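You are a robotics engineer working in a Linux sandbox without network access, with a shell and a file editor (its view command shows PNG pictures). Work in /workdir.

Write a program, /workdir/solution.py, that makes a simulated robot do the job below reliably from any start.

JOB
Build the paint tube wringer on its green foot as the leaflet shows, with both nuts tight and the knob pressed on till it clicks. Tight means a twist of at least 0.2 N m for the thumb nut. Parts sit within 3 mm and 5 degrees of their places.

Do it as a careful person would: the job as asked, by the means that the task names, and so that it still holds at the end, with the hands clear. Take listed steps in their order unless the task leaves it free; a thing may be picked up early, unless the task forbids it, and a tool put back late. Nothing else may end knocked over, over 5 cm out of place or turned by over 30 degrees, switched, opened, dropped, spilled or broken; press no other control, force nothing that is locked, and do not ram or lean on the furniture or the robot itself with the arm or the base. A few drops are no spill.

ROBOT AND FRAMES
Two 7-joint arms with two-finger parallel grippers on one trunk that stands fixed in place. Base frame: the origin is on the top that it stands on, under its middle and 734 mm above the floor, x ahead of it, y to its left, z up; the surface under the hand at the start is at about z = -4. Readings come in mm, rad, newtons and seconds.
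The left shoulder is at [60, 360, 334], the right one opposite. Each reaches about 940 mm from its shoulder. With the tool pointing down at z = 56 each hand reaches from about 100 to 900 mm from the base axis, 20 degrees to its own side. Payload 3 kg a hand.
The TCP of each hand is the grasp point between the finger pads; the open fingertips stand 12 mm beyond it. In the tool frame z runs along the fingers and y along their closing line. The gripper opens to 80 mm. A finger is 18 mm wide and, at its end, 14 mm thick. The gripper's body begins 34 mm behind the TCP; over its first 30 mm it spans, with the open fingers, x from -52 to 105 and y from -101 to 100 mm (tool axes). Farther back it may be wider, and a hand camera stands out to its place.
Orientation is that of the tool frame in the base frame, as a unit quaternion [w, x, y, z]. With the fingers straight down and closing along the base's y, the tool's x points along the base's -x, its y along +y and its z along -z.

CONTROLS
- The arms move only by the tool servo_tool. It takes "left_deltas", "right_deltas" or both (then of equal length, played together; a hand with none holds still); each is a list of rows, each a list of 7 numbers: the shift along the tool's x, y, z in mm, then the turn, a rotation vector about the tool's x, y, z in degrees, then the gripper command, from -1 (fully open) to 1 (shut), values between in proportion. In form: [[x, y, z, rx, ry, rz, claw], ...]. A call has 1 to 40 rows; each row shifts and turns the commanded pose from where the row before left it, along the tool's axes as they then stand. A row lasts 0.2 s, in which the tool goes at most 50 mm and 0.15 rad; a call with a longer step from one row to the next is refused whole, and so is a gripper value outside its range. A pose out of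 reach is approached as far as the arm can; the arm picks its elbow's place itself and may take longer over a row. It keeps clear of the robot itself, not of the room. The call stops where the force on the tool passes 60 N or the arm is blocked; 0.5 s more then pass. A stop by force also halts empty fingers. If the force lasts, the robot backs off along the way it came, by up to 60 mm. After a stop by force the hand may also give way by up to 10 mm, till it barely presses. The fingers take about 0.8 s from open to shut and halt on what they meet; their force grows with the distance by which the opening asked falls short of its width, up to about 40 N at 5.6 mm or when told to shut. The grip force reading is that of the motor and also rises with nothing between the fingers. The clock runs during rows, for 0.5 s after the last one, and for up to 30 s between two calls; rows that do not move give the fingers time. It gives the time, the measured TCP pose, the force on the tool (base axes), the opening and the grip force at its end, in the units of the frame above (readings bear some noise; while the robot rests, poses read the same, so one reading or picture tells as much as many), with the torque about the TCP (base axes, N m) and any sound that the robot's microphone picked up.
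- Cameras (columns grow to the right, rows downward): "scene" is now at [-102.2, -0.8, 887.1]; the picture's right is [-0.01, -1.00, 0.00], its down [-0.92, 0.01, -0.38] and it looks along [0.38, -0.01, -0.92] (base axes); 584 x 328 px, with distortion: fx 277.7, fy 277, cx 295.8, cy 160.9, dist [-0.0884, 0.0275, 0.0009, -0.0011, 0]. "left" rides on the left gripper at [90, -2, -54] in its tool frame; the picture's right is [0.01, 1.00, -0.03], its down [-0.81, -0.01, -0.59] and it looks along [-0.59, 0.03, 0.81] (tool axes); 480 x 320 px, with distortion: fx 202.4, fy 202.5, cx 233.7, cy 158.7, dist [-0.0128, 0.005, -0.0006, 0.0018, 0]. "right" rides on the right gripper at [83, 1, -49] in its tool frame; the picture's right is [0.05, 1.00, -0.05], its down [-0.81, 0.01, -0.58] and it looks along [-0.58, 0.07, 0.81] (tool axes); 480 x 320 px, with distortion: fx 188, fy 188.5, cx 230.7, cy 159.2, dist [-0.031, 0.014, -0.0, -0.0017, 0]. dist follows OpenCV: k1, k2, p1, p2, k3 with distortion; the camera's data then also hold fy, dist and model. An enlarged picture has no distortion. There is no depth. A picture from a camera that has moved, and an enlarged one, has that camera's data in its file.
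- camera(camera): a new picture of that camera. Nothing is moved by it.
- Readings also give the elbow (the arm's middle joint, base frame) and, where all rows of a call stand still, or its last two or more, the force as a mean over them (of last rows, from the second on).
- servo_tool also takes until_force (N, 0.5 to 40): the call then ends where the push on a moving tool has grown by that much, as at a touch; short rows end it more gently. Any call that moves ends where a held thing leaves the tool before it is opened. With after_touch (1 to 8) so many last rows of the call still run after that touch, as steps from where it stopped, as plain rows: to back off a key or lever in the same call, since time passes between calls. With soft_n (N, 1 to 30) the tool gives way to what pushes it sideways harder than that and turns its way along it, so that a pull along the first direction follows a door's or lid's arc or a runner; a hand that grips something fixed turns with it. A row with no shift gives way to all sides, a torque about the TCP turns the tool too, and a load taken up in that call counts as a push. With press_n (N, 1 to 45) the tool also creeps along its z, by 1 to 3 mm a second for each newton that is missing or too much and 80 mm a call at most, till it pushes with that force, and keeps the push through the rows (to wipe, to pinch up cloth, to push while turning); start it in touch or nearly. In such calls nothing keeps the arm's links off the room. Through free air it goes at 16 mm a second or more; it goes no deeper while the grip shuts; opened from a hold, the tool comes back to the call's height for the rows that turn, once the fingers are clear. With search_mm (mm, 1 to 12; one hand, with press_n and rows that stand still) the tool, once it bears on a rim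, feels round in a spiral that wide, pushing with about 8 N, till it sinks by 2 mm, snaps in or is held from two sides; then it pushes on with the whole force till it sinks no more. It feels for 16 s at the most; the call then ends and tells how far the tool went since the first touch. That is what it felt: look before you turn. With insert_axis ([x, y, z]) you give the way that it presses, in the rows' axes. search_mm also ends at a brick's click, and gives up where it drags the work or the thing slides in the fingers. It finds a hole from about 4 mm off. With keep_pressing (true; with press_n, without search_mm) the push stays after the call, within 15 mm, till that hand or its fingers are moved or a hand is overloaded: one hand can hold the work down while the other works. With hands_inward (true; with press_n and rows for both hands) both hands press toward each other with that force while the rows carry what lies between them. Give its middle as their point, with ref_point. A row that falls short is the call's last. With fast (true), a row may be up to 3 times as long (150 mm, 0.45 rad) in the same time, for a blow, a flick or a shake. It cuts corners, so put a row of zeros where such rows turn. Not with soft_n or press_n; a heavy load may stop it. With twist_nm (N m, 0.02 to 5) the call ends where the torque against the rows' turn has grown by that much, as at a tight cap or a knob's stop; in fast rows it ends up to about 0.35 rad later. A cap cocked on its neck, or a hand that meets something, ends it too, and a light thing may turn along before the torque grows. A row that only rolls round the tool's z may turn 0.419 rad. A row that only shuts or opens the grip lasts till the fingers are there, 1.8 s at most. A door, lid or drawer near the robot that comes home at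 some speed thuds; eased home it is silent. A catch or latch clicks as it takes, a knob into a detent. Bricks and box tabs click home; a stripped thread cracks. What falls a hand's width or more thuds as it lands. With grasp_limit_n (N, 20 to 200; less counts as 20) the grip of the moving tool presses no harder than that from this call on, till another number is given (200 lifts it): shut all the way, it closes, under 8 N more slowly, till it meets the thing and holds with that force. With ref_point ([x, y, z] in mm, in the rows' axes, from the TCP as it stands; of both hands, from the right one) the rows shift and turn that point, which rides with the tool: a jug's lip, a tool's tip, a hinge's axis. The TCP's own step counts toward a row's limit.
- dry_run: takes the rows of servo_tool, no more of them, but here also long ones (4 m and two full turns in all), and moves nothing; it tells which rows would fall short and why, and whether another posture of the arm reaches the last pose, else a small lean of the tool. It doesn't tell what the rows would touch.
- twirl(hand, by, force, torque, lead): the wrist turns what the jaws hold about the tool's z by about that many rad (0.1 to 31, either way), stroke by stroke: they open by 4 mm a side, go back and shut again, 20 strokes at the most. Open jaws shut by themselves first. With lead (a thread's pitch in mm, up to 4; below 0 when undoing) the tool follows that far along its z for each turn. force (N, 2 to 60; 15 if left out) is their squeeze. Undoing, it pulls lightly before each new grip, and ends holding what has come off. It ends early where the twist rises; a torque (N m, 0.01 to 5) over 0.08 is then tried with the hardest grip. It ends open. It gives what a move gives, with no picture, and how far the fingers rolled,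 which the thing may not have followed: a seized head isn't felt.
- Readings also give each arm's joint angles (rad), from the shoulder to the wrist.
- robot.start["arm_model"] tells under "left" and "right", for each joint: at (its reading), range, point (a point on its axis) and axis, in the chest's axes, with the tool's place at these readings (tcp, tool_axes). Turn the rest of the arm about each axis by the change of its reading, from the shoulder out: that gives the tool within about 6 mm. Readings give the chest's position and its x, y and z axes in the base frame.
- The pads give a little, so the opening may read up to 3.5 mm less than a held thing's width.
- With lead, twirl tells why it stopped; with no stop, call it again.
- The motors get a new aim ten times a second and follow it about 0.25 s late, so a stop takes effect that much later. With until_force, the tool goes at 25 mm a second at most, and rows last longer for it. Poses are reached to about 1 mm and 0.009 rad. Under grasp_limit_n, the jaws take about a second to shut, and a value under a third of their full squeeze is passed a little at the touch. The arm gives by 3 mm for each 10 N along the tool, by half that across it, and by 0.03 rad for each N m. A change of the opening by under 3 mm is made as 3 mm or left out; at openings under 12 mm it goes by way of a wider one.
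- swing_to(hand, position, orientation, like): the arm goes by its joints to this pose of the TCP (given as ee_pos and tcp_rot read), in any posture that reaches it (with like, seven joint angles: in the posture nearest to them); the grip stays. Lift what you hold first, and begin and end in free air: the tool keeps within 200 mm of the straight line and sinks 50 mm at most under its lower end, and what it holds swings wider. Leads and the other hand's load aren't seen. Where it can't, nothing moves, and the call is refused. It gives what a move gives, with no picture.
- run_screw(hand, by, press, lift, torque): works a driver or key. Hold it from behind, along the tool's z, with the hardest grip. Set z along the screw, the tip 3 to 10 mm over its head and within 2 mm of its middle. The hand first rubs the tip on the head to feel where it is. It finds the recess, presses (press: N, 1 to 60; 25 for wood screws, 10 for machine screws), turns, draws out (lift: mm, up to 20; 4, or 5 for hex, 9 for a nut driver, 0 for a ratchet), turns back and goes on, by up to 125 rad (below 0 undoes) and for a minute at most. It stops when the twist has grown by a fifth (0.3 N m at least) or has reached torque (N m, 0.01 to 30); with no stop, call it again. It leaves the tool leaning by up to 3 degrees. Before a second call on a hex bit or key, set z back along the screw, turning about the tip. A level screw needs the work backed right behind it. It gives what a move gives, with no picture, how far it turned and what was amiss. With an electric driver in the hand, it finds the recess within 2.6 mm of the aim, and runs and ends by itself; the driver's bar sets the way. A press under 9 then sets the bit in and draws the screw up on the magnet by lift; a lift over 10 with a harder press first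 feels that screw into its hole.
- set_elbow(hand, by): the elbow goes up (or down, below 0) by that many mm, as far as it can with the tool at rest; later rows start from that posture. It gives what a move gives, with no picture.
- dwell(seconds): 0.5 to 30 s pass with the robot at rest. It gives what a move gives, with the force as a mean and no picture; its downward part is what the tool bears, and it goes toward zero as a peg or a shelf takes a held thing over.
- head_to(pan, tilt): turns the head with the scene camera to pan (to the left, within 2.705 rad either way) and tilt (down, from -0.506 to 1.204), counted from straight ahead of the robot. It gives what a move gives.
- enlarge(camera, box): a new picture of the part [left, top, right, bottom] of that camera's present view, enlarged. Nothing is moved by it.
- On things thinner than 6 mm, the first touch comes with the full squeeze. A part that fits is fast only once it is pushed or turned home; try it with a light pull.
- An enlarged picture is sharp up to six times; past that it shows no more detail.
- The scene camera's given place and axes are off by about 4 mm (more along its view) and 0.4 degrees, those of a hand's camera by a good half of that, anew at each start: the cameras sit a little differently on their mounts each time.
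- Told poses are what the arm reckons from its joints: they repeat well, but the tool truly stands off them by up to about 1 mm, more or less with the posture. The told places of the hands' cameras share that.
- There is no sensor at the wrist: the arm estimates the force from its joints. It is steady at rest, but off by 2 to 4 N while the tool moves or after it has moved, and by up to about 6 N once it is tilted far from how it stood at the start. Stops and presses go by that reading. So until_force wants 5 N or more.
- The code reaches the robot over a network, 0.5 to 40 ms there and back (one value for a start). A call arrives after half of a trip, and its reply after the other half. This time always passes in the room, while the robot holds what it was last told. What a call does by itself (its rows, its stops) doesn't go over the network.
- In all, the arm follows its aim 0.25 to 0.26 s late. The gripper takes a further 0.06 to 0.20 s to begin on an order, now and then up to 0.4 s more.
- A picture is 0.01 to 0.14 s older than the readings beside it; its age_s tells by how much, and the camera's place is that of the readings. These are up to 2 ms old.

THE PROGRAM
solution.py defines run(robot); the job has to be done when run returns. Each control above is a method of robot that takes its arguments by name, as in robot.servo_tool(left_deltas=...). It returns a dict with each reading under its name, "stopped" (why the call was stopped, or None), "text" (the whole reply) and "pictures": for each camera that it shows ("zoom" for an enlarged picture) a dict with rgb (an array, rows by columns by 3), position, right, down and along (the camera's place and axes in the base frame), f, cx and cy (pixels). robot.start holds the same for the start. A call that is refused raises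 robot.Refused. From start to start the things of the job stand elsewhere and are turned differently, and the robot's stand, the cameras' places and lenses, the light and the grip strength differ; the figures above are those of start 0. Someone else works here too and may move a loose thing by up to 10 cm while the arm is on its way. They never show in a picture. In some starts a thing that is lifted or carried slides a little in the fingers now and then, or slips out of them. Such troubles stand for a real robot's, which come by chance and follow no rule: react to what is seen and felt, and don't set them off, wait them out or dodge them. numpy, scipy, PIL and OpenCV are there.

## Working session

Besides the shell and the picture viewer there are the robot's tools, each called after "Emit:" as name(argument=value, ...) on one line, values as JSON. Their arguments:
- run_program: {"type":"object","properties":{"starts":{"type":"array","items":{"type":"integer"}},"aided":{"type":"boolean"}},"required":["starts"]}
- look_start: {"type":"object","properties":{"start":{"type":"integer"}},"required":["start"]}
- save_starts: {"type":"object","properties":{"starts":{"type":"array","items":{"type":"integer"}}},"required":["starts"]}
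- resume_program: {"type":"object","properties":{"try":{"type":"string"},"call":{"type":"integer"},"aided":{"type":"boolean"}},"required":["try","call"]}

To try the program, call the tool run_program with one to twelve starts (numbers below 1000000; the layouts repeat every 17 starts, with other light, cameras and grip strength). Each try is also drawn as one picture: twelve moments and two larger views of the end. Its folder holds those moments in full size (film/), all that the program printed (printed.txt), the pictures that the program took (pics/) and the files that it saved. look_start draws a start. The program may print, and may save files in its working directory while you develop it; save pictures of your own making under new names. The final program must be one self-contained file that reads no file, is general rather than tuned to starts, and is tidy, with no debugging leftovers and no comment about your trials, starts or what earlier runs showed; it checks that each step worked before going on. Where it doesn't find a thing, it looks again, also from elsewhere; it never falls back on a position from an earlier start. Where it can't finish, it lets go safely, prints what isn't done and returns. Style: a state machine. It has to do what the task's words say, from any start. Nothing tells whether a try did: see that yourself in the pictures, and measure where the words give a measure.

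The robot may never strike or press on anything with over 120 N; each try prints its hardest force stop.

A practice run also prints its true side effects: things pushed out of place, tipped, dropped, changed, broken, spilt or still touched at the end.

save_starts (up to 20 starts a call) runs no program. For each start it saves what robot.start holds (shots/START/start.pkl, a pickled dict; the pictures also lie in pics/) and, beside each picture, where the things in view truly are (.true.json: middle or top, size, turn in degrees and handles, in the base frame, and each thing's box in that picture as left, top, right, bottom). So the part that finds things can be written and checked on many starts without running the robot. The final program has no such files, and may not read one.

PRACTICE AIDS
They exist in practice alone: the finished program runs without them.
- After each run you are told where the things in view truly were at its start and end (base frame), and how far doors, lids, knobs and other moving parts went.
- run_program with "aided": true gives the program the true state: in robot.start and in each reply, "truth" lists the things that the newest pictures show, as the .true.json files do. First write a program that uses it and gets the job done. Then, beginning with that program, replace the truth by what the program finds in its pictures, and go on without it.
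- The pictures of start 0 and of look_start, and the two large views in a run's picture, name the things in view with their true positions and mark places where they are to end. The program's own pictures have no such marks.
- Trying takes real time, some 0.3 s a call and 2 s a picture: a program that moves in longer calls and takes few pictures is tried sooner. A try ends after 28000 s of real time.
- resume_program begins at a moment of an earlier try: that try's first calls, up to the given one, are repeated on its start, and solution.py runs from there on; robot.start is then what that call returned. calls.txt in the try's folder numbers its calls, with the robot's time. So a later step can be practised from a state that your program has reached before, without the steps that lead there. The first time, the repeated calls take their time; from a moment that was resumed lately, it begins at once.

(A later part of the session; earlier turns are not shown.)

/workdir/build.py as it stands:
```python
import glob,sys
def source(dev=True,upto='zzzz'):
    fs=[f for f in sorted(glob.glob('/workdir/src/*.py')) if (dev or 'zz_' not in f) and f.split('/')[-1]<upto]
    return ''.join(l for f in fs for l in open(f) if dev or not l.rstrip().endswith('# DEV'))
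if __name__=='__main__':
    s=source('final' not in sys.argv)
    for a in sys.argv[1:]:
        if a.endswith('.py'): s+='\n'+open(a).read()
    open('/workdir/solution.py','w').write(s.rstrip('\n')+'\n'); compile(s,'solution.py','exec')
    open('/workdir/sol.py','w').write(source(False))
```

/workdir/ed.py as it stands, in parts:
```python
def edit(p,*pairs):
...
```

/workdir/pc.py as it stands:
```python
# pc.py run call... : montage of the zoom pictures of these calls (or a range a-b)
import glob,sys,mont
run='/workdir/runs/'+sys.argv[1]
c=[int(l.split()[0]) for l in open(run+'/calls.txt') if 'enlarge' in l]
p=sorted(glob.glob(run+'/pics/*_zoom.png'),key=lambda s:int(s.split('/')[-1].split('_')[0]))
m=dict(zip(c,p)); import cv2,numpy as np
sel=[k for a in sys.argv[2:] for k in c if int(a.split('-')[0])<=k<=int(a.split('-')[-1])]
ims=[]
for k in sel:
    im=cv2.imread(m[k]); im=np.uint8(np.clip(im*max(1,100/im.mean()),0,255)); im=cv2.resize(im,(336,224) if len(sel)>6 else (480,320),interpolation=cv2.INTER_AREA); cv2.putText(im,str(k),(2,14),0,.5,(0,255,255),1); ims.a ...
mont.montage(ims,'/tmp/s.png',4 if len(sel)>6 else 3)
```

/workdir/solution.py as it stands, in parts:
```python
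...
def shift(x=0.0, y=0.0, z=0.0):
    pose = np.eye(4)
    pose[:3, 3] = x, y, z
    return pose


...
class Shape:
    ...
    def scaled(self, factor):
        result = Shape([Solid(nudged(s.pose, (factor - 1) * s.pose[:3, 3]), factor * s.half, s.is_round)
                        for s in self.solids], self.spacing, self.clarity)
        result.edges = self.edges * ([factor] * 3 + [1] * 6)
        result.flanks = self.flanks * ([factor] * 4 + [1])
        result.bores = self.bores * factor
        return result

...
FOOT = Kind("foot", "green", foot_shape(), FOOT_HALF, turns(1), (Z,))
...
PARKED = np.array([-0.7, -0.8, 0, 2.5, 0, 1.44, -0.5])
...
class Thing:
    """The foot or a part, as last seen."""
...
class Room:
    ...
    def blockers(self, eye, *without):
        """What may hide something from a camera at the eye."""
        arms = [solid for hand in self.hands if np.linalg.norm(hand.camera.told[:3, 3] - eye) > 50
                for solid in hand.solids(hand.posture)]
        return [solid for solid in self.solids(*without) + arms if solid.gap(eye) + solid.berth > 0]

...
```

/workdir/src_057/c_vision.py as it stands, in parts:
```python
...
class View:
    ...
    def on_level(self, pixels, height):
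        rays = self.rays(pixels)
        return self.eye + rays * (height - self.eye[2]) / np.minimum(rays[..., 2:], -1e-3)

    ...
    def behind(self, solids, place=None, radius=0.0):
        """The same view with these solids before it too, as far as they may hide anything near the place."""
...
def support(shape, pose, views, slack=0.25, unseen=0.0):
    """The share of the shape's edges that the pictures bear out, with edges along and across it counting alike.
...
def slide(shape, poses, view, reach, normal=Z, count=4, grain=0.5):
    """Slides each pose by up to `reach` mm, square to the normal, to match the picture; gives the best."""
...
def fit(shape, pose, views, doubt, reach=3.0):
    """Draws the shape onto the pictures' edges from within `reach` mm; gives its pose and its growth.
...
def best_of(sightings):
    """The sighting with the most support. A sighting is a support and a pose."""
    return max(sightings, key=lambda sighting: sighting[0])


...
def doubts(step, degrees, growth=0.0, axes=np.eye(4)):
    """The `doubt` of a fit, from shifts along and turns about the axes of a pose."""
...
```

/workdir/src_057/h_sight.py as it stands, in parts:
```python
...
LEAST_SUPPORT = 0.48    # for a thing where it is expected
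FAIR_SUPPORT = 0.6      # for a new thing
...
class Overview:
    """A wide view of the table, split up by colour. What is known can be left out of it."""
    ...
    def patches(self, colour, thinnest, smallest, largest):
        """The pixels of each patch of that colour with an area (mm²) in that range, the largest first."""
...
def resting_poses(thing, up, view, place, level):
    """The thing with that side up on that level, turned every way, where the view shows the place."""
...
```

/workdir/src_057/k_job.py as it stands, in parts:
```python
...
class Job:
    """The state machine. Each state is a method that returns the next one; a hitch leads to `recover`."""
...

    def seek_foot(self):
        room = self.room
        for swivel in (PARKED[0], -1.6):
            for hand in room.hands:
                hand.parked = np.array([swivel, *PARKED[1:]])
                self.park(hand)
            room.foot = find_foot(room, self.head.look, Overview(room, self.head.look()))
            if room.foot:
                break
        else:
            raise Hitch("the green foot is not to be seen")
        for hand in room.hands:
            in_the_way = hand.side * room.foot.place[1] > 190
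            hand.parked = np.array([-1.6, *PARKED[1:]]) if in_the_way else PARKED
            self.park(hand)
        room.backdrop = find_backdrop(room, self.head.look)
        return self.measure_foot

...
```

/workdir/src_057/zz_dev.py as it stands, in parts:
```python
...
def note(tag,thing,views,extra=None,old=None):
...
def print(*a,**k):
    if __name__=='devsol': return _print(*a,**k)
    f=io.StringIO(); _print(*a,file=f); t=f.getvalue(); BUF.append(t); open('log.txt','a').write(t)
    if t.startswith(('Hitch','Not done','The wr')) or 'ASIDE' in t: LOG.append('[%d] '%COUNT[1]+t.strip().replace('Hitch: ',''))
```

```bash
cd /workdir; sed -n 1,36p runs/058_start512/calls.txt | tr '\n' ';'; python3 - 058_start512 2 13-26 < pc.py; sed -n '/^def find_foot/,/^def find_backdrop/p' src/h_sight.py; sed -n 1,84p src/h_sight.py
```

```text
1 1.7 s head_to;2 1.7 s camera;3 3.0 s servo_tool;4 5.0 s swing_to;5 6.8 s swing_to;6 7.8 s dwell;7 7.8 s enlarge;8 7.8 s enlarge;9 9.1 s servo_tool;10 10.3 s swing_to;11 11.3 s dwell;12 11.3 s enlarge;13 11.4 s enlarge;14 11.5 s enlarge;15 11.7 s enlarge;16 17.1 s swing_to;17 19.3 s swing_to;18 19.3 s enlarge;19 20.4 s dwell;20 22.6 s swing_to;21 24.9 s swing_to;22 24.9 s enlarge;23 25.0 s enlarge;24 30.5 s swing_to;25 32.7 s swing_to;26 32.7 s enlarge;27 33.8 s dwell;28 36.0 s swing_to;29 38.2 s swing_to;30 38.2 s enlarge;31 38.4 s enlarge;32 44.1 s swing_to;33 46.3 s swing_to;34 46.3 s enlarge;35 47.4 s dwell;36 49.6 s swing_to;def find_foot(room, look, overview):
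    """The foot, if the overview shows it."""
    for pixels in overview.patches("green", 6, 2500, 40000)[:4]:
        place = overview.view.on_level(pixels.mean(0), room.table + 12)
        view = look(place + 40 * Z, 125)
        view = view.behind(room.blockers(view.eye))
        found = []
        for scale in (0.92, 0.96, 1.0, 1.04, 1.08):
            foot = Thing(FOOT, shift(*place), scale)
            seeds = resting_poses(foot, Z, view, place, room.table)
            for seed in slide(foot.shape, [seed for seed in seeds if seed[0, 0] > 0], view, 55, count=2, grain=1.2):
                pose, growth = fit(foot.shape, seed, [view], doubts((5, 5, 0), (0, 0, 3), 0.03), 5.0)
                found.append((support(foot.shape.scaled(growth), pose, [view]), pose, scale * growth))
        score, pose, scale = best_of(found)
        note('foot', Thing(FOOT, pose, scale), [view], [score, scale])  # DEV
        if score > LEAST_SUPPORT:
            return Thing(FOOT, pose, scale)
    return None


def find_backdrop(room, look):


# ---------------------------------------------------------------------------------------- finding things

LEAST_SUPPORT = 0.48    # for a thing where it is expected
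FAIR_SUPPORT = 0.6      # for a new thing
GOOD_SUPPORT = 0.75     # past this, no other pose is tried
PARTS_WITHIN = 570.0    # of the foot


def disc(pixels):
    return cv2.getStructuringElement(cv2.MORPH_ELLIPSE, (int(pixels) | 1,) * 2)


class Overview:
    """A wide view of the table, split up by colour. What is known can be left out of it."""

    def __init__(self, room, view):
        self.room, self.view = room, view
        self.density = view.pixels_per_mm(view.on_level(view.size / 2, room.table))
        image = cv2.GaussianBlur(view.rgb.astype(np.float32), (0, 0), 1.0)
        image += 0.03 * image.mean()
        grey = image.mean(2)
        low, high = np.percentile(grey, (50, 85))
        image /= np.median(image[(grey >= low) & (grey <= high)], axis=0)
        red, blue, light = np.log(image[..., 0] / image[..., 1]), np.log(image[..., 2] / image[..., 1]), image.max(2)
        ground = ndimage.grey_closing(cv2.medianBlur(light[::4, ::4].copy(), 5), max(int(42 * self.density), 3))
        light /= np.maximum(cv2.resize(ground, light.shape[::-1]), 0.6)
        self.masks = {"brass": (blue < -0.42) & (red > -0.1) & (red < 0.5),
                      "red": (red > 0.42) & (blue > -0.4),
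                      "blue": (red < -0.2) & (blue > 0.28),
                      "green": (red < -0.2) & (np.abs(blue) < 0.22),
                      "black": (light < 0.52) & (np.abs(red) < 0.15) & (blue - red > -0.1),
                      "any": (np.log(light) / 0.42) ** 2 + (red / 0.17) ** 2 + (blue / 0.3) ** 2 > 1}
        self.grid = np.stack(np.meshgrid(*(np.arange(1, size, 3) for size in view.size)), -1)
        self.floor = view.on_level(self.grid.reshape(-1, 2), room.table)
        self.unknown = np.ones(len(self.floor), bool)
        self.leave_out(room.blockers(view.eye, room.foot, *room.things))

    def leave_out(self, solids):
        self.unknown &= in_sight(self.view.eye, self.floor, self.view.behind(solids).blockers, 4.0)

    def keep_within(self, place, radius):
        self.unknown &= np.linalg.norm(self.floor[:, :2] - place[:2], axis=1) < radius

    def unknown_mask(self):
        return cv2.resize(np.uint8(self.unknown).reshape(self.grid.shape[:2]), self.view.size.tolist())

    def patches(self, colour, thinnest, smallest, largest):
        """The pixels of each patch of that colour with an area (mm²) in that range, the largest first."""
        mask = cv2.morphologyEx(self.masks[colour] & self.unknown_mask(), cv2.MORPH_CLOSE, disc(4 * self.density + 1))
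        mask = cv2.morphologyEx(mask, cv2.MORPH_OPEN, disc(thinnest * self.density))
        count, labels = cv2.connectedComponents(mask)
        found = []
        for pixels in (np.argwhere(labels == label)[:, ::-1] for label in range(1, count)):
            area = len(pixels) / self.view.pixels_per_mm(self.view.on_level(pixels.mean(0), self.room.table)) ** 2
            if smallest < area < largest:
                found.append(pixels)
        return sorted(found, key=len, reverse=True)

    def leads(self, kind):
        """Places where such a part may lie. Bare steel has no colour of its own, so its edges have to tell."""
        view, part = self.view, Thing(kind, np.eye(4), self.room.scale)
        level = self.room.table + kind.levels[0] + 12
        if kind.colour in self.masks:
            patches = self.patches(kind.colour, 4, 0.12 * part.radius ** 2 + 50, 4.5 * part.radius ** 2 + 2500)
            return [view.on_level(pixels.mean(0), level) for pixels in patches]
        step = max(1, round(1.5 * self.density))
        charts = view.nearness(step) * self.unknown_mask()[::step, ::step]
        charts -= 0.5 * charts.mean(0)
        middle = view.on_level(view.size / 2, level)
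        scores = np.zeros(charts.shape[1:], np.float32)
        for pose in resting_poses(part, kind.ups[0], view, middle, level - 12):
            points, tangents = part.shape.outline(apply(inverse(pose), view.eye))
            pixels, ahead = (view.project(apply(pose, points + k * tangents)) - view.project(middle) for k in (0, 1))
            directions = np.round(np.arctan2(*(ahead - pixels).T[::-1]) * 8 / math.pi + 4).astype(int) % 8
            total = sum(np.roll(charts[direction], (-row, -column), (0, 1))
                        for direction, (column, row) in zip(directions, np.round(pixels / step).astype(int)))
            scores = np.maximum(scores, total / len(points))
        scores *= self.unknown_mask()[::step, ::step]
        peaks = np.argwhere((scores == ndimage.maximum_filter(scores, 21)) & (scores > 0.2))
        peaks = sorted(peaks, key=lambda peak: -scores[tuple(peak)])[:3]
        return [view.on_level(step * peak[::-1], level) for peak in peaks]
```

View /tmp/s.png

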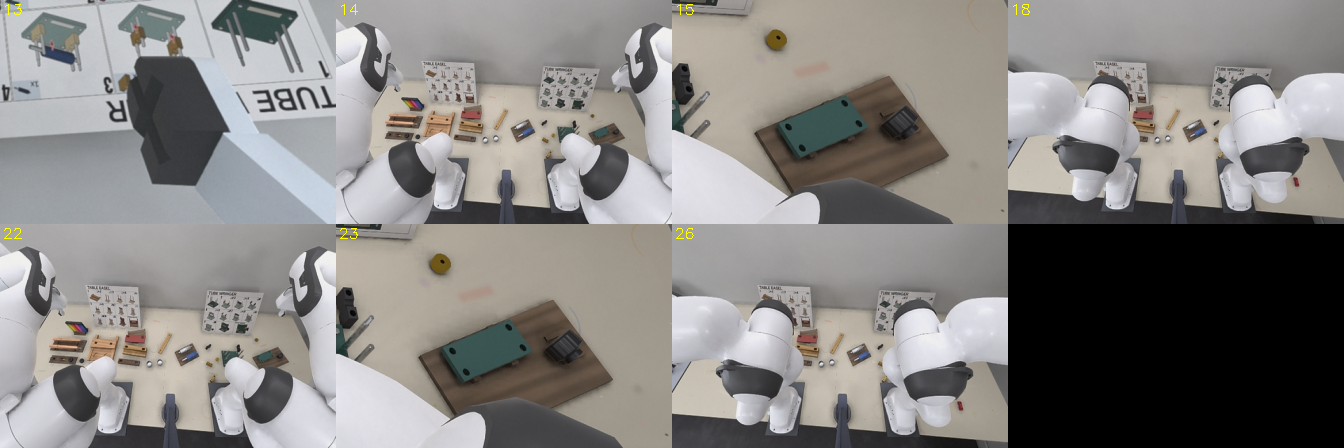

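```bash
cd /workdir; sed -n 1,197p src/c_vision.py | sed -n '/def behind/,/^$/p;/^def support/,/^$/p;/^def best_of/,/^$/p'; sed -n '/^def support/,/^def /p' src/c_vision.py | tail -22; sed -n '/^def find_backdrop/,$p' src/h_sight.py; for r in 057_start308 057_start325 057_start309 057_start218; do grep -E "foot foot|head foot|scale|leaflet" runs/$r/log.txt | head -8 | cut -c1-150; echo; done; cat src/zz_dev.py | tail -28 | cut -c1-260
```

```text
    def behind(self, solids, place=None, radius=0.0):
        """The same view with these solids before it too, as far as they may hide anything near the place."""
        if place is None:
            ray = self.rays(self.size / 2)
            spread = math.acos(min(ray @ self.rays((0, 0)), ray @ self.rays(self.size)))
        else:
            ray, spread = unit(place - self.eye), math.asin(min(radius / np.linalg.norm(place - self.eye), 1))
        result = copy.copy(self)
        result.blockers = list(self.blockers)
        for solid in solids:
            line = solid.pose[:3, 3] - self.eye
            share = np.linalg.norm(solid.half) / np.linalg.norm(line)
            if share >= 1 or unit(line) @ ray > math.cos(spread + math.asin(share)):
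                result.blockers.append(solid)
        return result

def support(shape, pose, views, slack=0.25, unseen=0.0):
    """The share of the shape's edges that the pictures bear out, with edges along and across it counting alike.

def best_of(sightings):
    """The sighting with the most support. A sighting is a support and a pose."""
    return max(sightings, key=lambda sighting: sighting[0])

def support(shape, pose, views, slack=0.25, unseen=0.0):
    """The share of the shape's edges that the pictures bear out, with edges along and across it counting alike.

    Edges that fall together count once. Those and edges that are out of sight count as missing with weight `unseen`.
    """
    found, due = np.zeros((2, 2)), np.eye(2)
    for view in views:
        _, pixels, normals = view.trace(shape, pose)
        density = view.pixels_per_mm(pose[:3, 3])
        near, apart = max(0.9, slack * density), pixels - pixels[:, None]
        shares = 1 / ((np.abs(apart @ normals[..., None])[..., 0] < near) & (np.abs(normals @ normals.T) > 0.9)
                      & (np.linalg.norm(apart, axis=2) < 0.5 * shape.spacing * density)).sum(1)
        hidden = len(shape.outline(apply(inverse(pose), view.eye))[0]) - shares.sum()
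        due += normals.T * shares @ normals + np.eye(2) * max(unseen * hidden, 25 - shares.sum()) / 2
        if len(pixels):
            offsets, strength = view.edges_across(pixels, normals, math.ceil(near))
            found += normals.T * shares * np.minimum(2 * (strength * (np.abs(offsets) < near)).max(1), 1) @ normals
    return float(np.trace(np.linalg.solve(due, found)) / 2 / shape.clarity)


def slide(shape, poses, view, reach, normal=Z, count=4, grain=0.5):
def find_backdrop(room, look):
    """The leaflet behind the foot, the wall at its back, and bounds that keep the arms out of the rest of the room."""
    guess = shift(room.foot.place[0] + 190, room.foot.place[1], room.table)
    view = look(apply(guess, [(-110, -350, 0), (-110, 350, 0), (260, 0, 290)]))
    view = view.behind(room.blockers(view.eye))
    seeds = [guess @ turn(angle * DEG * Z) @ turn(-60 * DEG * Y) for angle in range(-18, 19, 3)]
    found = []
    for shape in (LEAFLET.scaled(scale) for scale in np.arange(0.88, 1.13, 0.04)):
        for seed in slide(shape, seeds, view, 160, count=2, grain=3.0):
            pose, growth = fit(shape, seed, [view], doubts((15, 15, 3), (0.5, 0.5, 3), 0.03), 12.0)
            found.append((support(shape.scaled(growth), pose, [view], 3.0), shape.scaled(growth), pose))
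    score, shape, pose = best_of(found)
    print('   leaflet', round(score, 2), ps(pose), shape.solids[0].half)  # DEV
    sheet, = shape.at(pose) if score > LEAST_SUPPORT else LEAFLET.at(seeds[len(seeds) // 2])
    wall = frame(room.foot.pose[:3, :3], apply(sheet.pose, sheet.half * (1, 0, -1)) * (1, 1, 0))
    solids = [Solid(sheet.pose, sheet.half, berth=5), box((0, -1500, 0), (300, 1500, 1400)).moved(wall)]
    for side in (-1, 1):
        bound = max(side * room.foot.place[1], 130) + PARTS_WITHIN + 120
        solids += [box((-200, side * (PARTS_WITHIN + 120), 0), (0, side * 1500, 290)).moved(wall),
                   box((-900, side * bound, 0), (1000, side * (bound + 500), 1400))]
    return solids
   001 foot foot [ 304.4 -716.9    7.5] [ 0.   0.  18.5] sup 0.24/499 [0.24 0.96]
   002 foot foot [ 314.4 -447.4    7.5] [ 0.   0.  -2.9] sup 0.81/461 [0.81 0.94]
   leaflet 0.86 [ 514.3 -460.5   -3.8] [ -2.5 -60.3  -3.1] [143.95 202.88  28.98]
   003 foot foot d [-6.  -7.2 -6.9] [-0.1 -0.  -0.3] sup 0.77/642 
   004 foot foot d [-5.1 -5.3 -5.6] [ 0.2 -0.2 -0.3] sup 0.83/647 
   005 foot foot d [-5.  -5.6 -5.7] [ 0.   0.1 -0.2] sup 0.89/648 
   scale 0.946 [ 307.84 -453.79   -1.15] [ 308.76 -453.6     0.19] [ 308.8  -453.93    0.02]
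   006 head foot d [0. 0. 0.] [0. 0. 0.] sup 0.00/0 -11.667

   001 foot foot [ 278.1 -718.8    9. ] [  0.    0.  -70.9] sup 0.33/304 [0.33 1.07]
   002 foot foot [ 303.5 -447.2    7.5] [ 0.  0. -3.] sup 0.87/426 [0.87 0.94]
   leaflet 0.87 [ 502.9 -460.5   -3.9] [ -2.4 -60.3  -3.3] [143.68 202.5   28.93]
   003 foot foot d [ 5.1 -7.4 -5.5] [ 0.1  0.  -0.1] sup 0.80/642 
   004 foot foot d [ 5.7 -5.6 -4.6] [-0.1 -0.  -0.2] sup 0.88/648 
   005 foot foot d [ 6.7 -5.5 -5.5] [-0.  -0.4  0. ] sup 0.88/648 
   scale 0.945 [ 308.17 -453.78    0.2 ] [ 308.7  -453.82    1.07] [ 309.76 -453.77    0.22]
   006 head foot d [0. 0. 0.] [0. 0. 0.] sup 0.00/0 -10.845

   001 foot foot [ 343.4 -319.9    9. ] [0.  0.  4.3] sup 0.88/648 [0.88 1.06]
   leaflet 0.87 [ 546.9 -263.7   -3.9] [  1.8 -60.5   4.3] [140.38 197.85  28.26]
   002 foot foot d [ 0.9 -2.5 -2.8] [ 0.2  0.2 -0.1] sup 0.74/602 
   003 foot foot d [ 1.1 -2.  -2.8] [-0.  -0.  -0.1] sup 0.73/647 
   004 foot foot d [ 1.6 -2.6 -3.4] [ 0.1  0.1 -0.1] sup 0.82/646 
   scale 1.062 [ 344.22 -322.34    5.91] [ 344.42 -322.03    5.96] [ 344.94 -322.64    5.31]
   005 head foot d [0.3 1.2 0. ] [0. 0. 0.] sup 0.86/269 -7.02
   037 foot foot d [-0.2 -0.4  0.8] [0.2 0.2 0.1] sup 0.90/384 0.72/97 0.873

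   001 foot foot [265.1 164.    9. ] [0.  0.  0.9] sup 0.83/642 [0.83 1.05]
   leaflet 0.91 [431.4 205.9  -3.7] [  1.4 -59.9   0.5] [148.86 209.8   29.97]
   002 foot foot d [ 4.7  4.  -0.8] [-0.1 -0.1 -0.1] sup 0.86/647 
   003 foot foot d [ 4.   1.1 -1.6] [-0.1 -0.1 -0. ] sup 0.81/651 
   004 foot foot d [ 4.7  1.9 -1.6] [-0.2 -0.1 -0.2] sup 0.80/650 
   scale 1.063 [269.08 166.8    5.68] [268.37 166.37   4.93] [269.14 167.22   4.9 ]
   005 head foot d [-1.9 -2.   0. ] [0. 0. 0.] sup 0.76/642 -7.584
   030 foot foot d [ 0.5 -0.   0.6] [-0.2 -0.2 -0.1] sup 0.87/346 0.81/256 0.851

            if getattr(o,'__qualname__','').startswith('Planner.'): return o.__qualname__
            if isinstance(o,type) and globals().get(o.__name__) is o: return o.__name__
    P(open('job%04d.pkl'%COUNT[1],'wb')).dump((job,state.__name__))
def restore(path,robot):
    class U(pickle.Unpickler):
        def persistent_load(s,k): return robot if k=='robot' else eval(k)
    job,name=U(open(path,'rb')).load(); return job,getattr(job,name)
def trace(job,state):
    n=state.__name__
    print('[%d %.0fs] %s'%(COUNT[1],time.time()-T0,n),*([job.seat.name if job.seat else 'ASIDE '+job.thing.kind.name,job.thing.place.round(),job.plan.hand.name,'cost %.1f lean %.0f'%(job.plan.cost,lean_of(job.plan.reach.pose)/DEG)] if n=='approach' else []),fl
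    if n in('choose','align','tighten','survey','recover','check'):
        v=job.first_view; job.first_view=None; save(job,state); job.first_view=v
T0=time.time()
def run(robot):
    rb=Proxy(robot)
    if 'RESUME' in globals():
        job,state=restore(RESUME,rb); COUNT[1]=int(RESUME[-8:-4])
    else: job=Job(rb); state=job.prepare
    try: job.run(state)
    except Exception:
        import traceback; traceback.print_exc(file=sys.stdout); LOG.append('CRASH '+traceback.format_exc()[-500:])
    open('log.txt','w').write(''.join(BUF)); _print('%.0fs %d calls;'%(time.time()-T0,COUNT[1]),' | '.join('%s x%d'%(g[0],len(g)) if len(g)>1 else g[0] for g in (list(g) for _,g in itertools.groupby(LOG,lambda l:l.split('] ')[-1])))[-900:])
import builtins,io
_print=builtins.print; BUF=[]; LOG=[]
def print(*a,**k):
    if __name__=='devsol': return _print(*a,**k)
    f=io.StringIO(); _print(*a,file=f); t=f.getvalue(); BUF.append(t); open('log.txt','a').write(t)
    if t.startswith(('Hitch','Not done','The wr')) or 'ASIDE' in t: LOG.append('[%d] '%COUNT[1]+t.strip().replace('Hitch: ',''))
```

```bash
cd /workdir; python3 - <<'EOF'
from ed import edit
edit('h_sight.py', (("def find_foot(room, look, overview):", "def find_backdrop"), '''def foot_sightings(room, look):
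    """For each green patch that the camera shows, the foot that fits it best, with its support."""
    overview = Overview(room, look())
    for pixels in overview.patches("green", 6, 1000, 40000)[:5]:
        place = overview.view.on_level(pixels.mean(0), room.table + 12)
        view = look(place + 40 * Z, 125)
        view = view.behind(room.blockers(view.eye))
        found = []
        for scale in (0.92, 0.96, 1.0, 1.04, 1.08):
            foot = Thing(FOOT, shift(*place), scale)
            seeds = resting_poses(foot, Z, view, place, room.table)
            for seed in slide(foot.shape, [seed for seed in seeds if seed[0, 0] > 0], view, 55, count=2, grain=1.2):
                pose, growth = fit(foot.shape, seed, [view], doubts((5, 5, 0), (0, 0, 3), 0.03), 5.0)
                found.append((support(foot.shape.scaled(growth), pose, [view]), Thing(FOOT, pose, scale * growth)))
        note('foot', best_of(found)[1], [view], [best_of(found)[0], best_of(found)[1].scale])  # DEV
        yield best_of(found)


def find_foot(room, looks):
    """The foot, or None if none of the cameras shows it."""
    best = (LEAST_SUPPORT, None)
    for sighting in (sighting for look in looks for sighting in foot_sightings(room, look)):
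        best = best_of([best, sighting])
        if best[0] > FAIR_SUPPORT:
            break
    return best[1]


'''))
edit('k_job.py',
 ('''    def seek_foot(self):
        room = self.room
        for swivel in (PARKED[0], -1.6):
''','''    def seek_foot(self):
        """Looks for the foot with each camera, and with the arms swung to other sides, as they may hide it."""
        room = self.room
        for swivel in (PARKED[0], -1.6, 0.0):
'''),
 ("find_foot(room, self.head.look, Overview(room, self.head.look()))", "find_foot(room, [self.head.look] + [hand.look for hand in room.hands])"))
EOF
grep -n "def find_backdrop" -B4 -A2 src/h_sight.py; sed -n '/^def slide/,/^def [a-z]*fit/p' src/c_vision.py | head -50
cat > early.py <<'EOF'
NOHEAD=True
_ff=find_foot
def find_foot(room,looks): return _ff(room,looks[1:] if NOHEAD else looks)
def _stop(self):
    print('The wr: foot',self.room.foot.place.round(1),'scale %.3f'%self.room.scale)
Job.true_up_head=_stop
EOF
python3 build.py early.py; tail -8 solution.py | cut -c1-150
```

```text
249-            break
250-    return best[1]
251-
252-
253:def find_backdrop(room, look):
254-    """The leaflet behind the foot, the wall at its back, and bounds that keep the arms out of the rest of the room."""
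255-    guess = shift(room.foot.place[0] + 190, room.foot.place[1], room.table)
def slide(shape, poses, view, reach, normal=Z, count=4, grain=0.5):
    """Slides each pose by up to `reach` mm, square to the normal, to match the picture; gives the best."""
    density = view.pixels_per_mm(poses[0][:3, 3])
    step = max(1, round(grain * density))
    span = min(math.ceil(reach * density / step), 70)
    charts = np.pad(view.nearness(step), ((0, 0), (span, span + 1), (span, span + 1)))
    windows = np.lib.stride_tricks.sliding_window_view(charts, (2 * span + 1,) * 2, (1, 2))
    found = []
    for pose in poses:
        _, pixels, normals = view.trace(shape, pose)
        column, row = np.round(pixels / step).astype(int).T
        direction = np.round(np.arctan2(normals[:, 1], normals[:, 0]) * 8 / math.pi).astype(int) % 8
        scores = windows[direction, row, column].sum(0) / max(len(pixels), 30)
        best = np.array(np.unravel_index(scores.argmax(), scores.shape))[::-1]
        ray = view.rays(view.project(pose[:3, 3]) + step * (best - span))
        middle = view.eye + ray * ((pose[:3, 3] - view.eye) @ normal) / (ray @ normal)
        found.append((scores.max(), nudged(pose, middle - pose[:3, 3]) if len(pixels) else pose))
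    return [pose for _, pose in sorted(found, key=lambda pair: -pair[0])[:count]]


def fit(shape, pose, views, doubt, reach=3.0):
    if t.startswith(('Hitch','Not done','The wr')) or 'ASIDE' in t: LOG.append('[%d] '%COUNT[1]+t.strip().replace('Hitch: ',''))

NOHEAD=True
_ff=find_foot
def find_foot(room,looks): return _ff(room,looks[1:] if NOHEAD else looks)
def _stop(self):
    print('The wr: foot',self.room.foot.place.round(1),'scale %.3f'%self.room.scale)
Job.true_up_head=_stop
```

Emit:
run_program(starts=[512,513,510,218], aided=true)

```text
start 512: the program ran to its end; ended at 42 s after 33 calls; force stops 0; side effects: none; picture: runs/059_start512/film.png
truly, at the start (base frame, mm): brass saddle middle [269.0, -284.0, 4.0], turned 151.0 degrees; brass saddle middle [180.0, -293.0, 4.0], turned -136.0 degrees; spacer block middle [389.0, -296.0, 4.0], turned 30.0 degrees; spacer block middle [380.0, -529.0, 4.0], turned 86.0 degrees; drive roller middle [318.0, -148.0, 11.0], turned 25.0 degrees; top roller middle [365.0, -113.0, 11.0], turned 25.0 degrees; bridge plate middle [320.0, -706.0, 11.0], turned -71.0 degrees; thumb nut middle [304.0, -353.0, -3.0], turned 107.0 degrees; thumb nut middle [448.0, -695.0, -3.0], turned 22.0 degrees; winding knob middle [321.0, -815.0, 17.0], turned 123.0 degrees; leaflet middle [592.0, -469.0, 118.0], turned -93.0 degrees; head rail middle [420.0, 43.0, -4.0], turned -29.0 degrees; roller board middle [340.0, -126.0, -4.0], turned -65.0 degrees; steel cup middle [277.0, 77.0, 4.0], turned -79.0 degrees
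truly, at the end (base frame, mm): brass saddle middle [269.0, -284.0, 4.0], turned 151.0 degrees; brass saddle middle [180.0, -293.0, 4.0], turned -136.0 degrees; spacer block middle [389.0, -296.0, 4.0], turned 30.0 degrees; spacer block middle [380.0, -529.0, 4.0], turned 86.0 degrees; top block middle [196.0, -456.0, -1.0], turned 131.0 degrees; top block middle [38.0, -749.0, -1.0], turned -100.0 degrees; drive roller middle [318.0, -148.0, 11.0], turned 25.0 degrees; top roller middle [365.0, -113.0, 11.0], turned 25.0 degrees; bridge plate middle [320.0, -706.0, 11.0], turned -71.0 degrees; thumb nut middle [304.0, -353.0, -3.0], turned 107.0 degrees; thumb nut middle [448.0, -695.0, -3.0], turned 22.0 degrees; winding knob middle [321.0, -815.0, 17.0], turned 123.0 degrees; leaflet middle [592.0, -469.0, 118.0], turned -93.0 degrees; roller board middle [340.0, -126.0, -4.0], turned -65.0 degrees; bridge board middle [305.0, -751.0, -1.0], turned -71.0 degrees; head rail middle [420.0, 43.0, -4.0], turned -29.0 degrees
28s 33 calls; [33] The wr: foot [ 309.2 -453.7    1.9] scale 0.941

start 513: the program ran to its end; ended at 41 s after 32 calls; force stops 0; side effects: none; picture: runs/059_start513/film.png
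truly, at the start (base frame, mm): brass saddle middle [276.0, -212.0, 10.0], turned 147.0 degrees; brass saddle middle [147.0, -75.0, 10.0], turned -119.0 degrees; spacer block middle [429.0, -281.0, 10.0], turned -110.0 degrees; spacer block middle [233.0, -603.0, 10.0], turned 74.0 degrees; top block middle [520.0, -482.0, 4.0], turned 13.0 degrees; top block middle [184.0, -32.0, 4.0], turned 106.0 degrees; drive roller middle [397.0, -143.0, 17.0], turned 37.0 degrees; top roller middle [455.0, -146.0, 17.0], turned 165.0 degrees; bridge plate middle [432.0, -499.0, 15.0], turned 98.0 degrees; thumb nut middle [533.0, -705.0, 1.0], turned 159.0 degrees; thumb nut middle [338.0, -460.0, 9.0], turned 98.0 degrees; winding knob middle [342.0, -594.0, 23.0], turned 160.0 degrees; leaflet middle [628.0, -259.0, 118.0], turned -85.0 degrees; bridge board middle [370.0, -522.0, 2.0], turned -110.0 degrees; roller board middle [428.0, -139.0, 0.0], turned -105.0 degrees
truly, at the end (base frame, mm): brass saddle middle [276.0, -212.0, 10.0], turned 147.0 degrees; brass saddle middle [147.0, -75.0, 10.0], turned -119.0 degrees; spacer block middle [429.0, -281.0, 10.0], turned -110.0 degrees; spacer block middle [233.0, -603.0, 10.0], turned 74.0 degrees; top block middle [520.0, -482.0, 4.0], turned 13.0 degrees; top block middle [184.0, -32.0, 4.0], turned 106.0 degrees; drive roller middle [397.0, -143.0, 17.0], turned 37.0 degrees; top roller middle [455.0, -146.0, 17.0], turned 165.0 degrees; bridge plate middle [432.0, -499.0, 15.0], turned 98.0 degrees; thumb nut middle [533.0, -705.0, 1.0], turned 159.0 degrees; thumb nut middle [338.0, -460.0, 9.0], turned 98.0 degrees; winding knob middle [342.0, -594.0, 23.0], turned 160.0 degrees; roller board middle [428.0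, -139.0, 0.0], turned -105.0 degrees; leaflet middle [628.0, -259.0, 118.0], turned -85.0 degrees; bridge board middle [370.0, -522.0, 2.0], turned -110.0 degrees; steel cup middle [247.0, 160.0, 8.0], turned -128.0 degrees
28s 32 calls; [32] The wr: foot [ 344.9 -323.4    5.2] scale 1.064

start 510: the program ran to its end; ended at 46 s after 34 calls; force stops 0; side effects: none; picture: runs/059_start510/film.png
truly, at the start (base frame, mm): brass saddle middle [399.0, -136.0, 11.0], turned -42.0 degrees; brass saddle middle [80.0, 152.0, 11.0], turned 47.0 degrees; spacer block middle [303.0, 283.0, 11.0], turned 25.0 degrees; spacer block middle [251.0, -183.0, 11.0], turned -107.0 degrees; top block middle [287.0, 101.0, 6.0], turned 166.0 degrees; top block middle [422.0, -2.0, 6.0], turned 58.0 degrees; drive roller middle [386.0, 268.0, 17.0], turned 153.0 degrees; top roller middle [449.0, 251.0, 17.0], turned -27.0 degrees; bridge plate middle [432.0, -255.0, 18.0], turned -89.0 degrees; thumb nut middle [127.0, -212.0, 3.0], turned -162.0 degrees; thumb nut middle [270.0, -281.0, 3.0], turned -48.0 degrees; winding knob middle [401.0, -366.0, 24.0], turned 29.0 degrees; leaflet middle [616.0, 30.0, 129.0], turned -91.0 degrees; roller board middle [419.0, 266.0, 2.0], turned -117.0 degrees; bridge board middle [402.0, -292.0, 5.0], turned -89.0 degrees
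truly, at the end (base frame, mm): brass saddle middle [399.0, -136.0, 11.0], turned -42.0 degrees; brass saddle middle [80.0, 152.0, 11.0], turned 47.0 degrees; spacer block middle [303.0, 283.0, 11.0], turned 25.0 degrees; spacer block middle [251.0, -183.0, 11.0], turned -107.0 degrees; top block middle [287.0, 101.0, 6.0], turned 166.0 degrees; top block middle [422.0, -2.0, 6.0], turned 58.0 degrees; drive roller middle [386.0, 268.0, 17.0], turned 153.0 degrees; top roller middle [449.0, 251.0, 17.0], turned -27.0 degrees; bridge plate middle [432.0, -255.0, 18.0], turned -89.0 degrees; thumb nut middle [127.0, -212.0, 3.0], turned -162.0 degrees; thumb nut middle [270.0, -281.0, 3.0], turned -48.0 degrees; winding knob middle [401.0, -366.0, 24.0], turned 29.0 degrees; leaflet middle [616.0, 30.0, 129.0], turned -91.0 degrees; bridge board middle [402.0, -292.0, 5.0], turned -89.0 degrees; roller board middle [419.0, 266.0, 2.0], turned -117.0 degrees
31s 34 calls; [34] The wr: foot [343.1  10.5   6.9] scale 0.950

start 218: the program ran to its end; ended at 40 s after 32 calls; force stops 0; side effects: none; picture: runs/059_start218/film.png
truly, at the start (base frame, mm): brass saddle middle [129.0, 167.0, 9.0], turned -120.0 degrees; brass saddle middle [216.0, 4.0, 9.0], turned -92.0 degrees; spacer block middle [198.0, 429.0, 9.0], turned 141.0 degrees; spacer block middle [280.0, -263.0, 9.0], turned -132.0 degrees; top block middle [383.0, 220.0, 4.0], turned 37.0 degrees; top block middle [270.0, 45.0, 4.0], turned -87.0 degrees; drive roller middle [328.0, -106.0, 15.0], turned 166.0 degrees; top roller middle [387.0, -107.0, 15.0], turned -14.0 degrees; bridge plate middle [330.0, 468.0, 16.0], turned 78.0 degrees; thumb nut middle [125.0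, -152.0, 1.0], turned 44.0 degrees; thumb nut middle [132.0, -90.0, 1.0], turned 157.0 degrees; winding knob middle [306.0, 366.0, 23.0], turned -178.0 degrees; leaflet middle [525.0, 208.0, 126.0], turned -90.0 degrees; roller board middle [359.0, -100.0, -1.0], turned -104.0 degrees
truly, at the end (base frame, mm): brass saddle middle [129.0, 167.0, 9.0], turned -120.0 degrees; brass saddle middle [216.0, 4.0, 9.0], turned -92.0 degrees; spacer block middle [198.0, 429.0, 9.0], turned 141.0 degrees; spacer block middle [280.0, -263.0, 9.0], turned -132.0 degrees; top block middle [383.0, 220.0, 4.0], turned 37.0 degrees; top block middle [270.0, 45.0, 4.0], turned -87.0 degrees; drive roller middle [328.0, -106.0, 15.0], turned 166.0 degrees; top roller middle [387.0, -107.0, 15.0], turned -14.0 degrees; bridge plate middle [330.0, 468.0, 16.0], turned 78.0 degrees; thumb nut middle [125.0, -152.0, 1.0], turned 44.0 degrees; thumb nut middle [132.0, -90.0, 1.0], turned 157.0 degrees; winding knob middle [306.0, 366.0, 23.0], turned -178.0 degrees; roller board middle [359.0, -100.0, -1.0], turned -104.0 degrees; leaflet middle [525.0, 208.0, 126.0], turned -90.0 degrees; bridge board middle [304.0, 440.0, 2.0], turned -89.0 degrees
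27s 32 calls; [32] The wr: foot [268.9 166.8   4.9] scale 1.064
```

```bash
cd /workdir; python3 build.py
```

```text
(no output)
```

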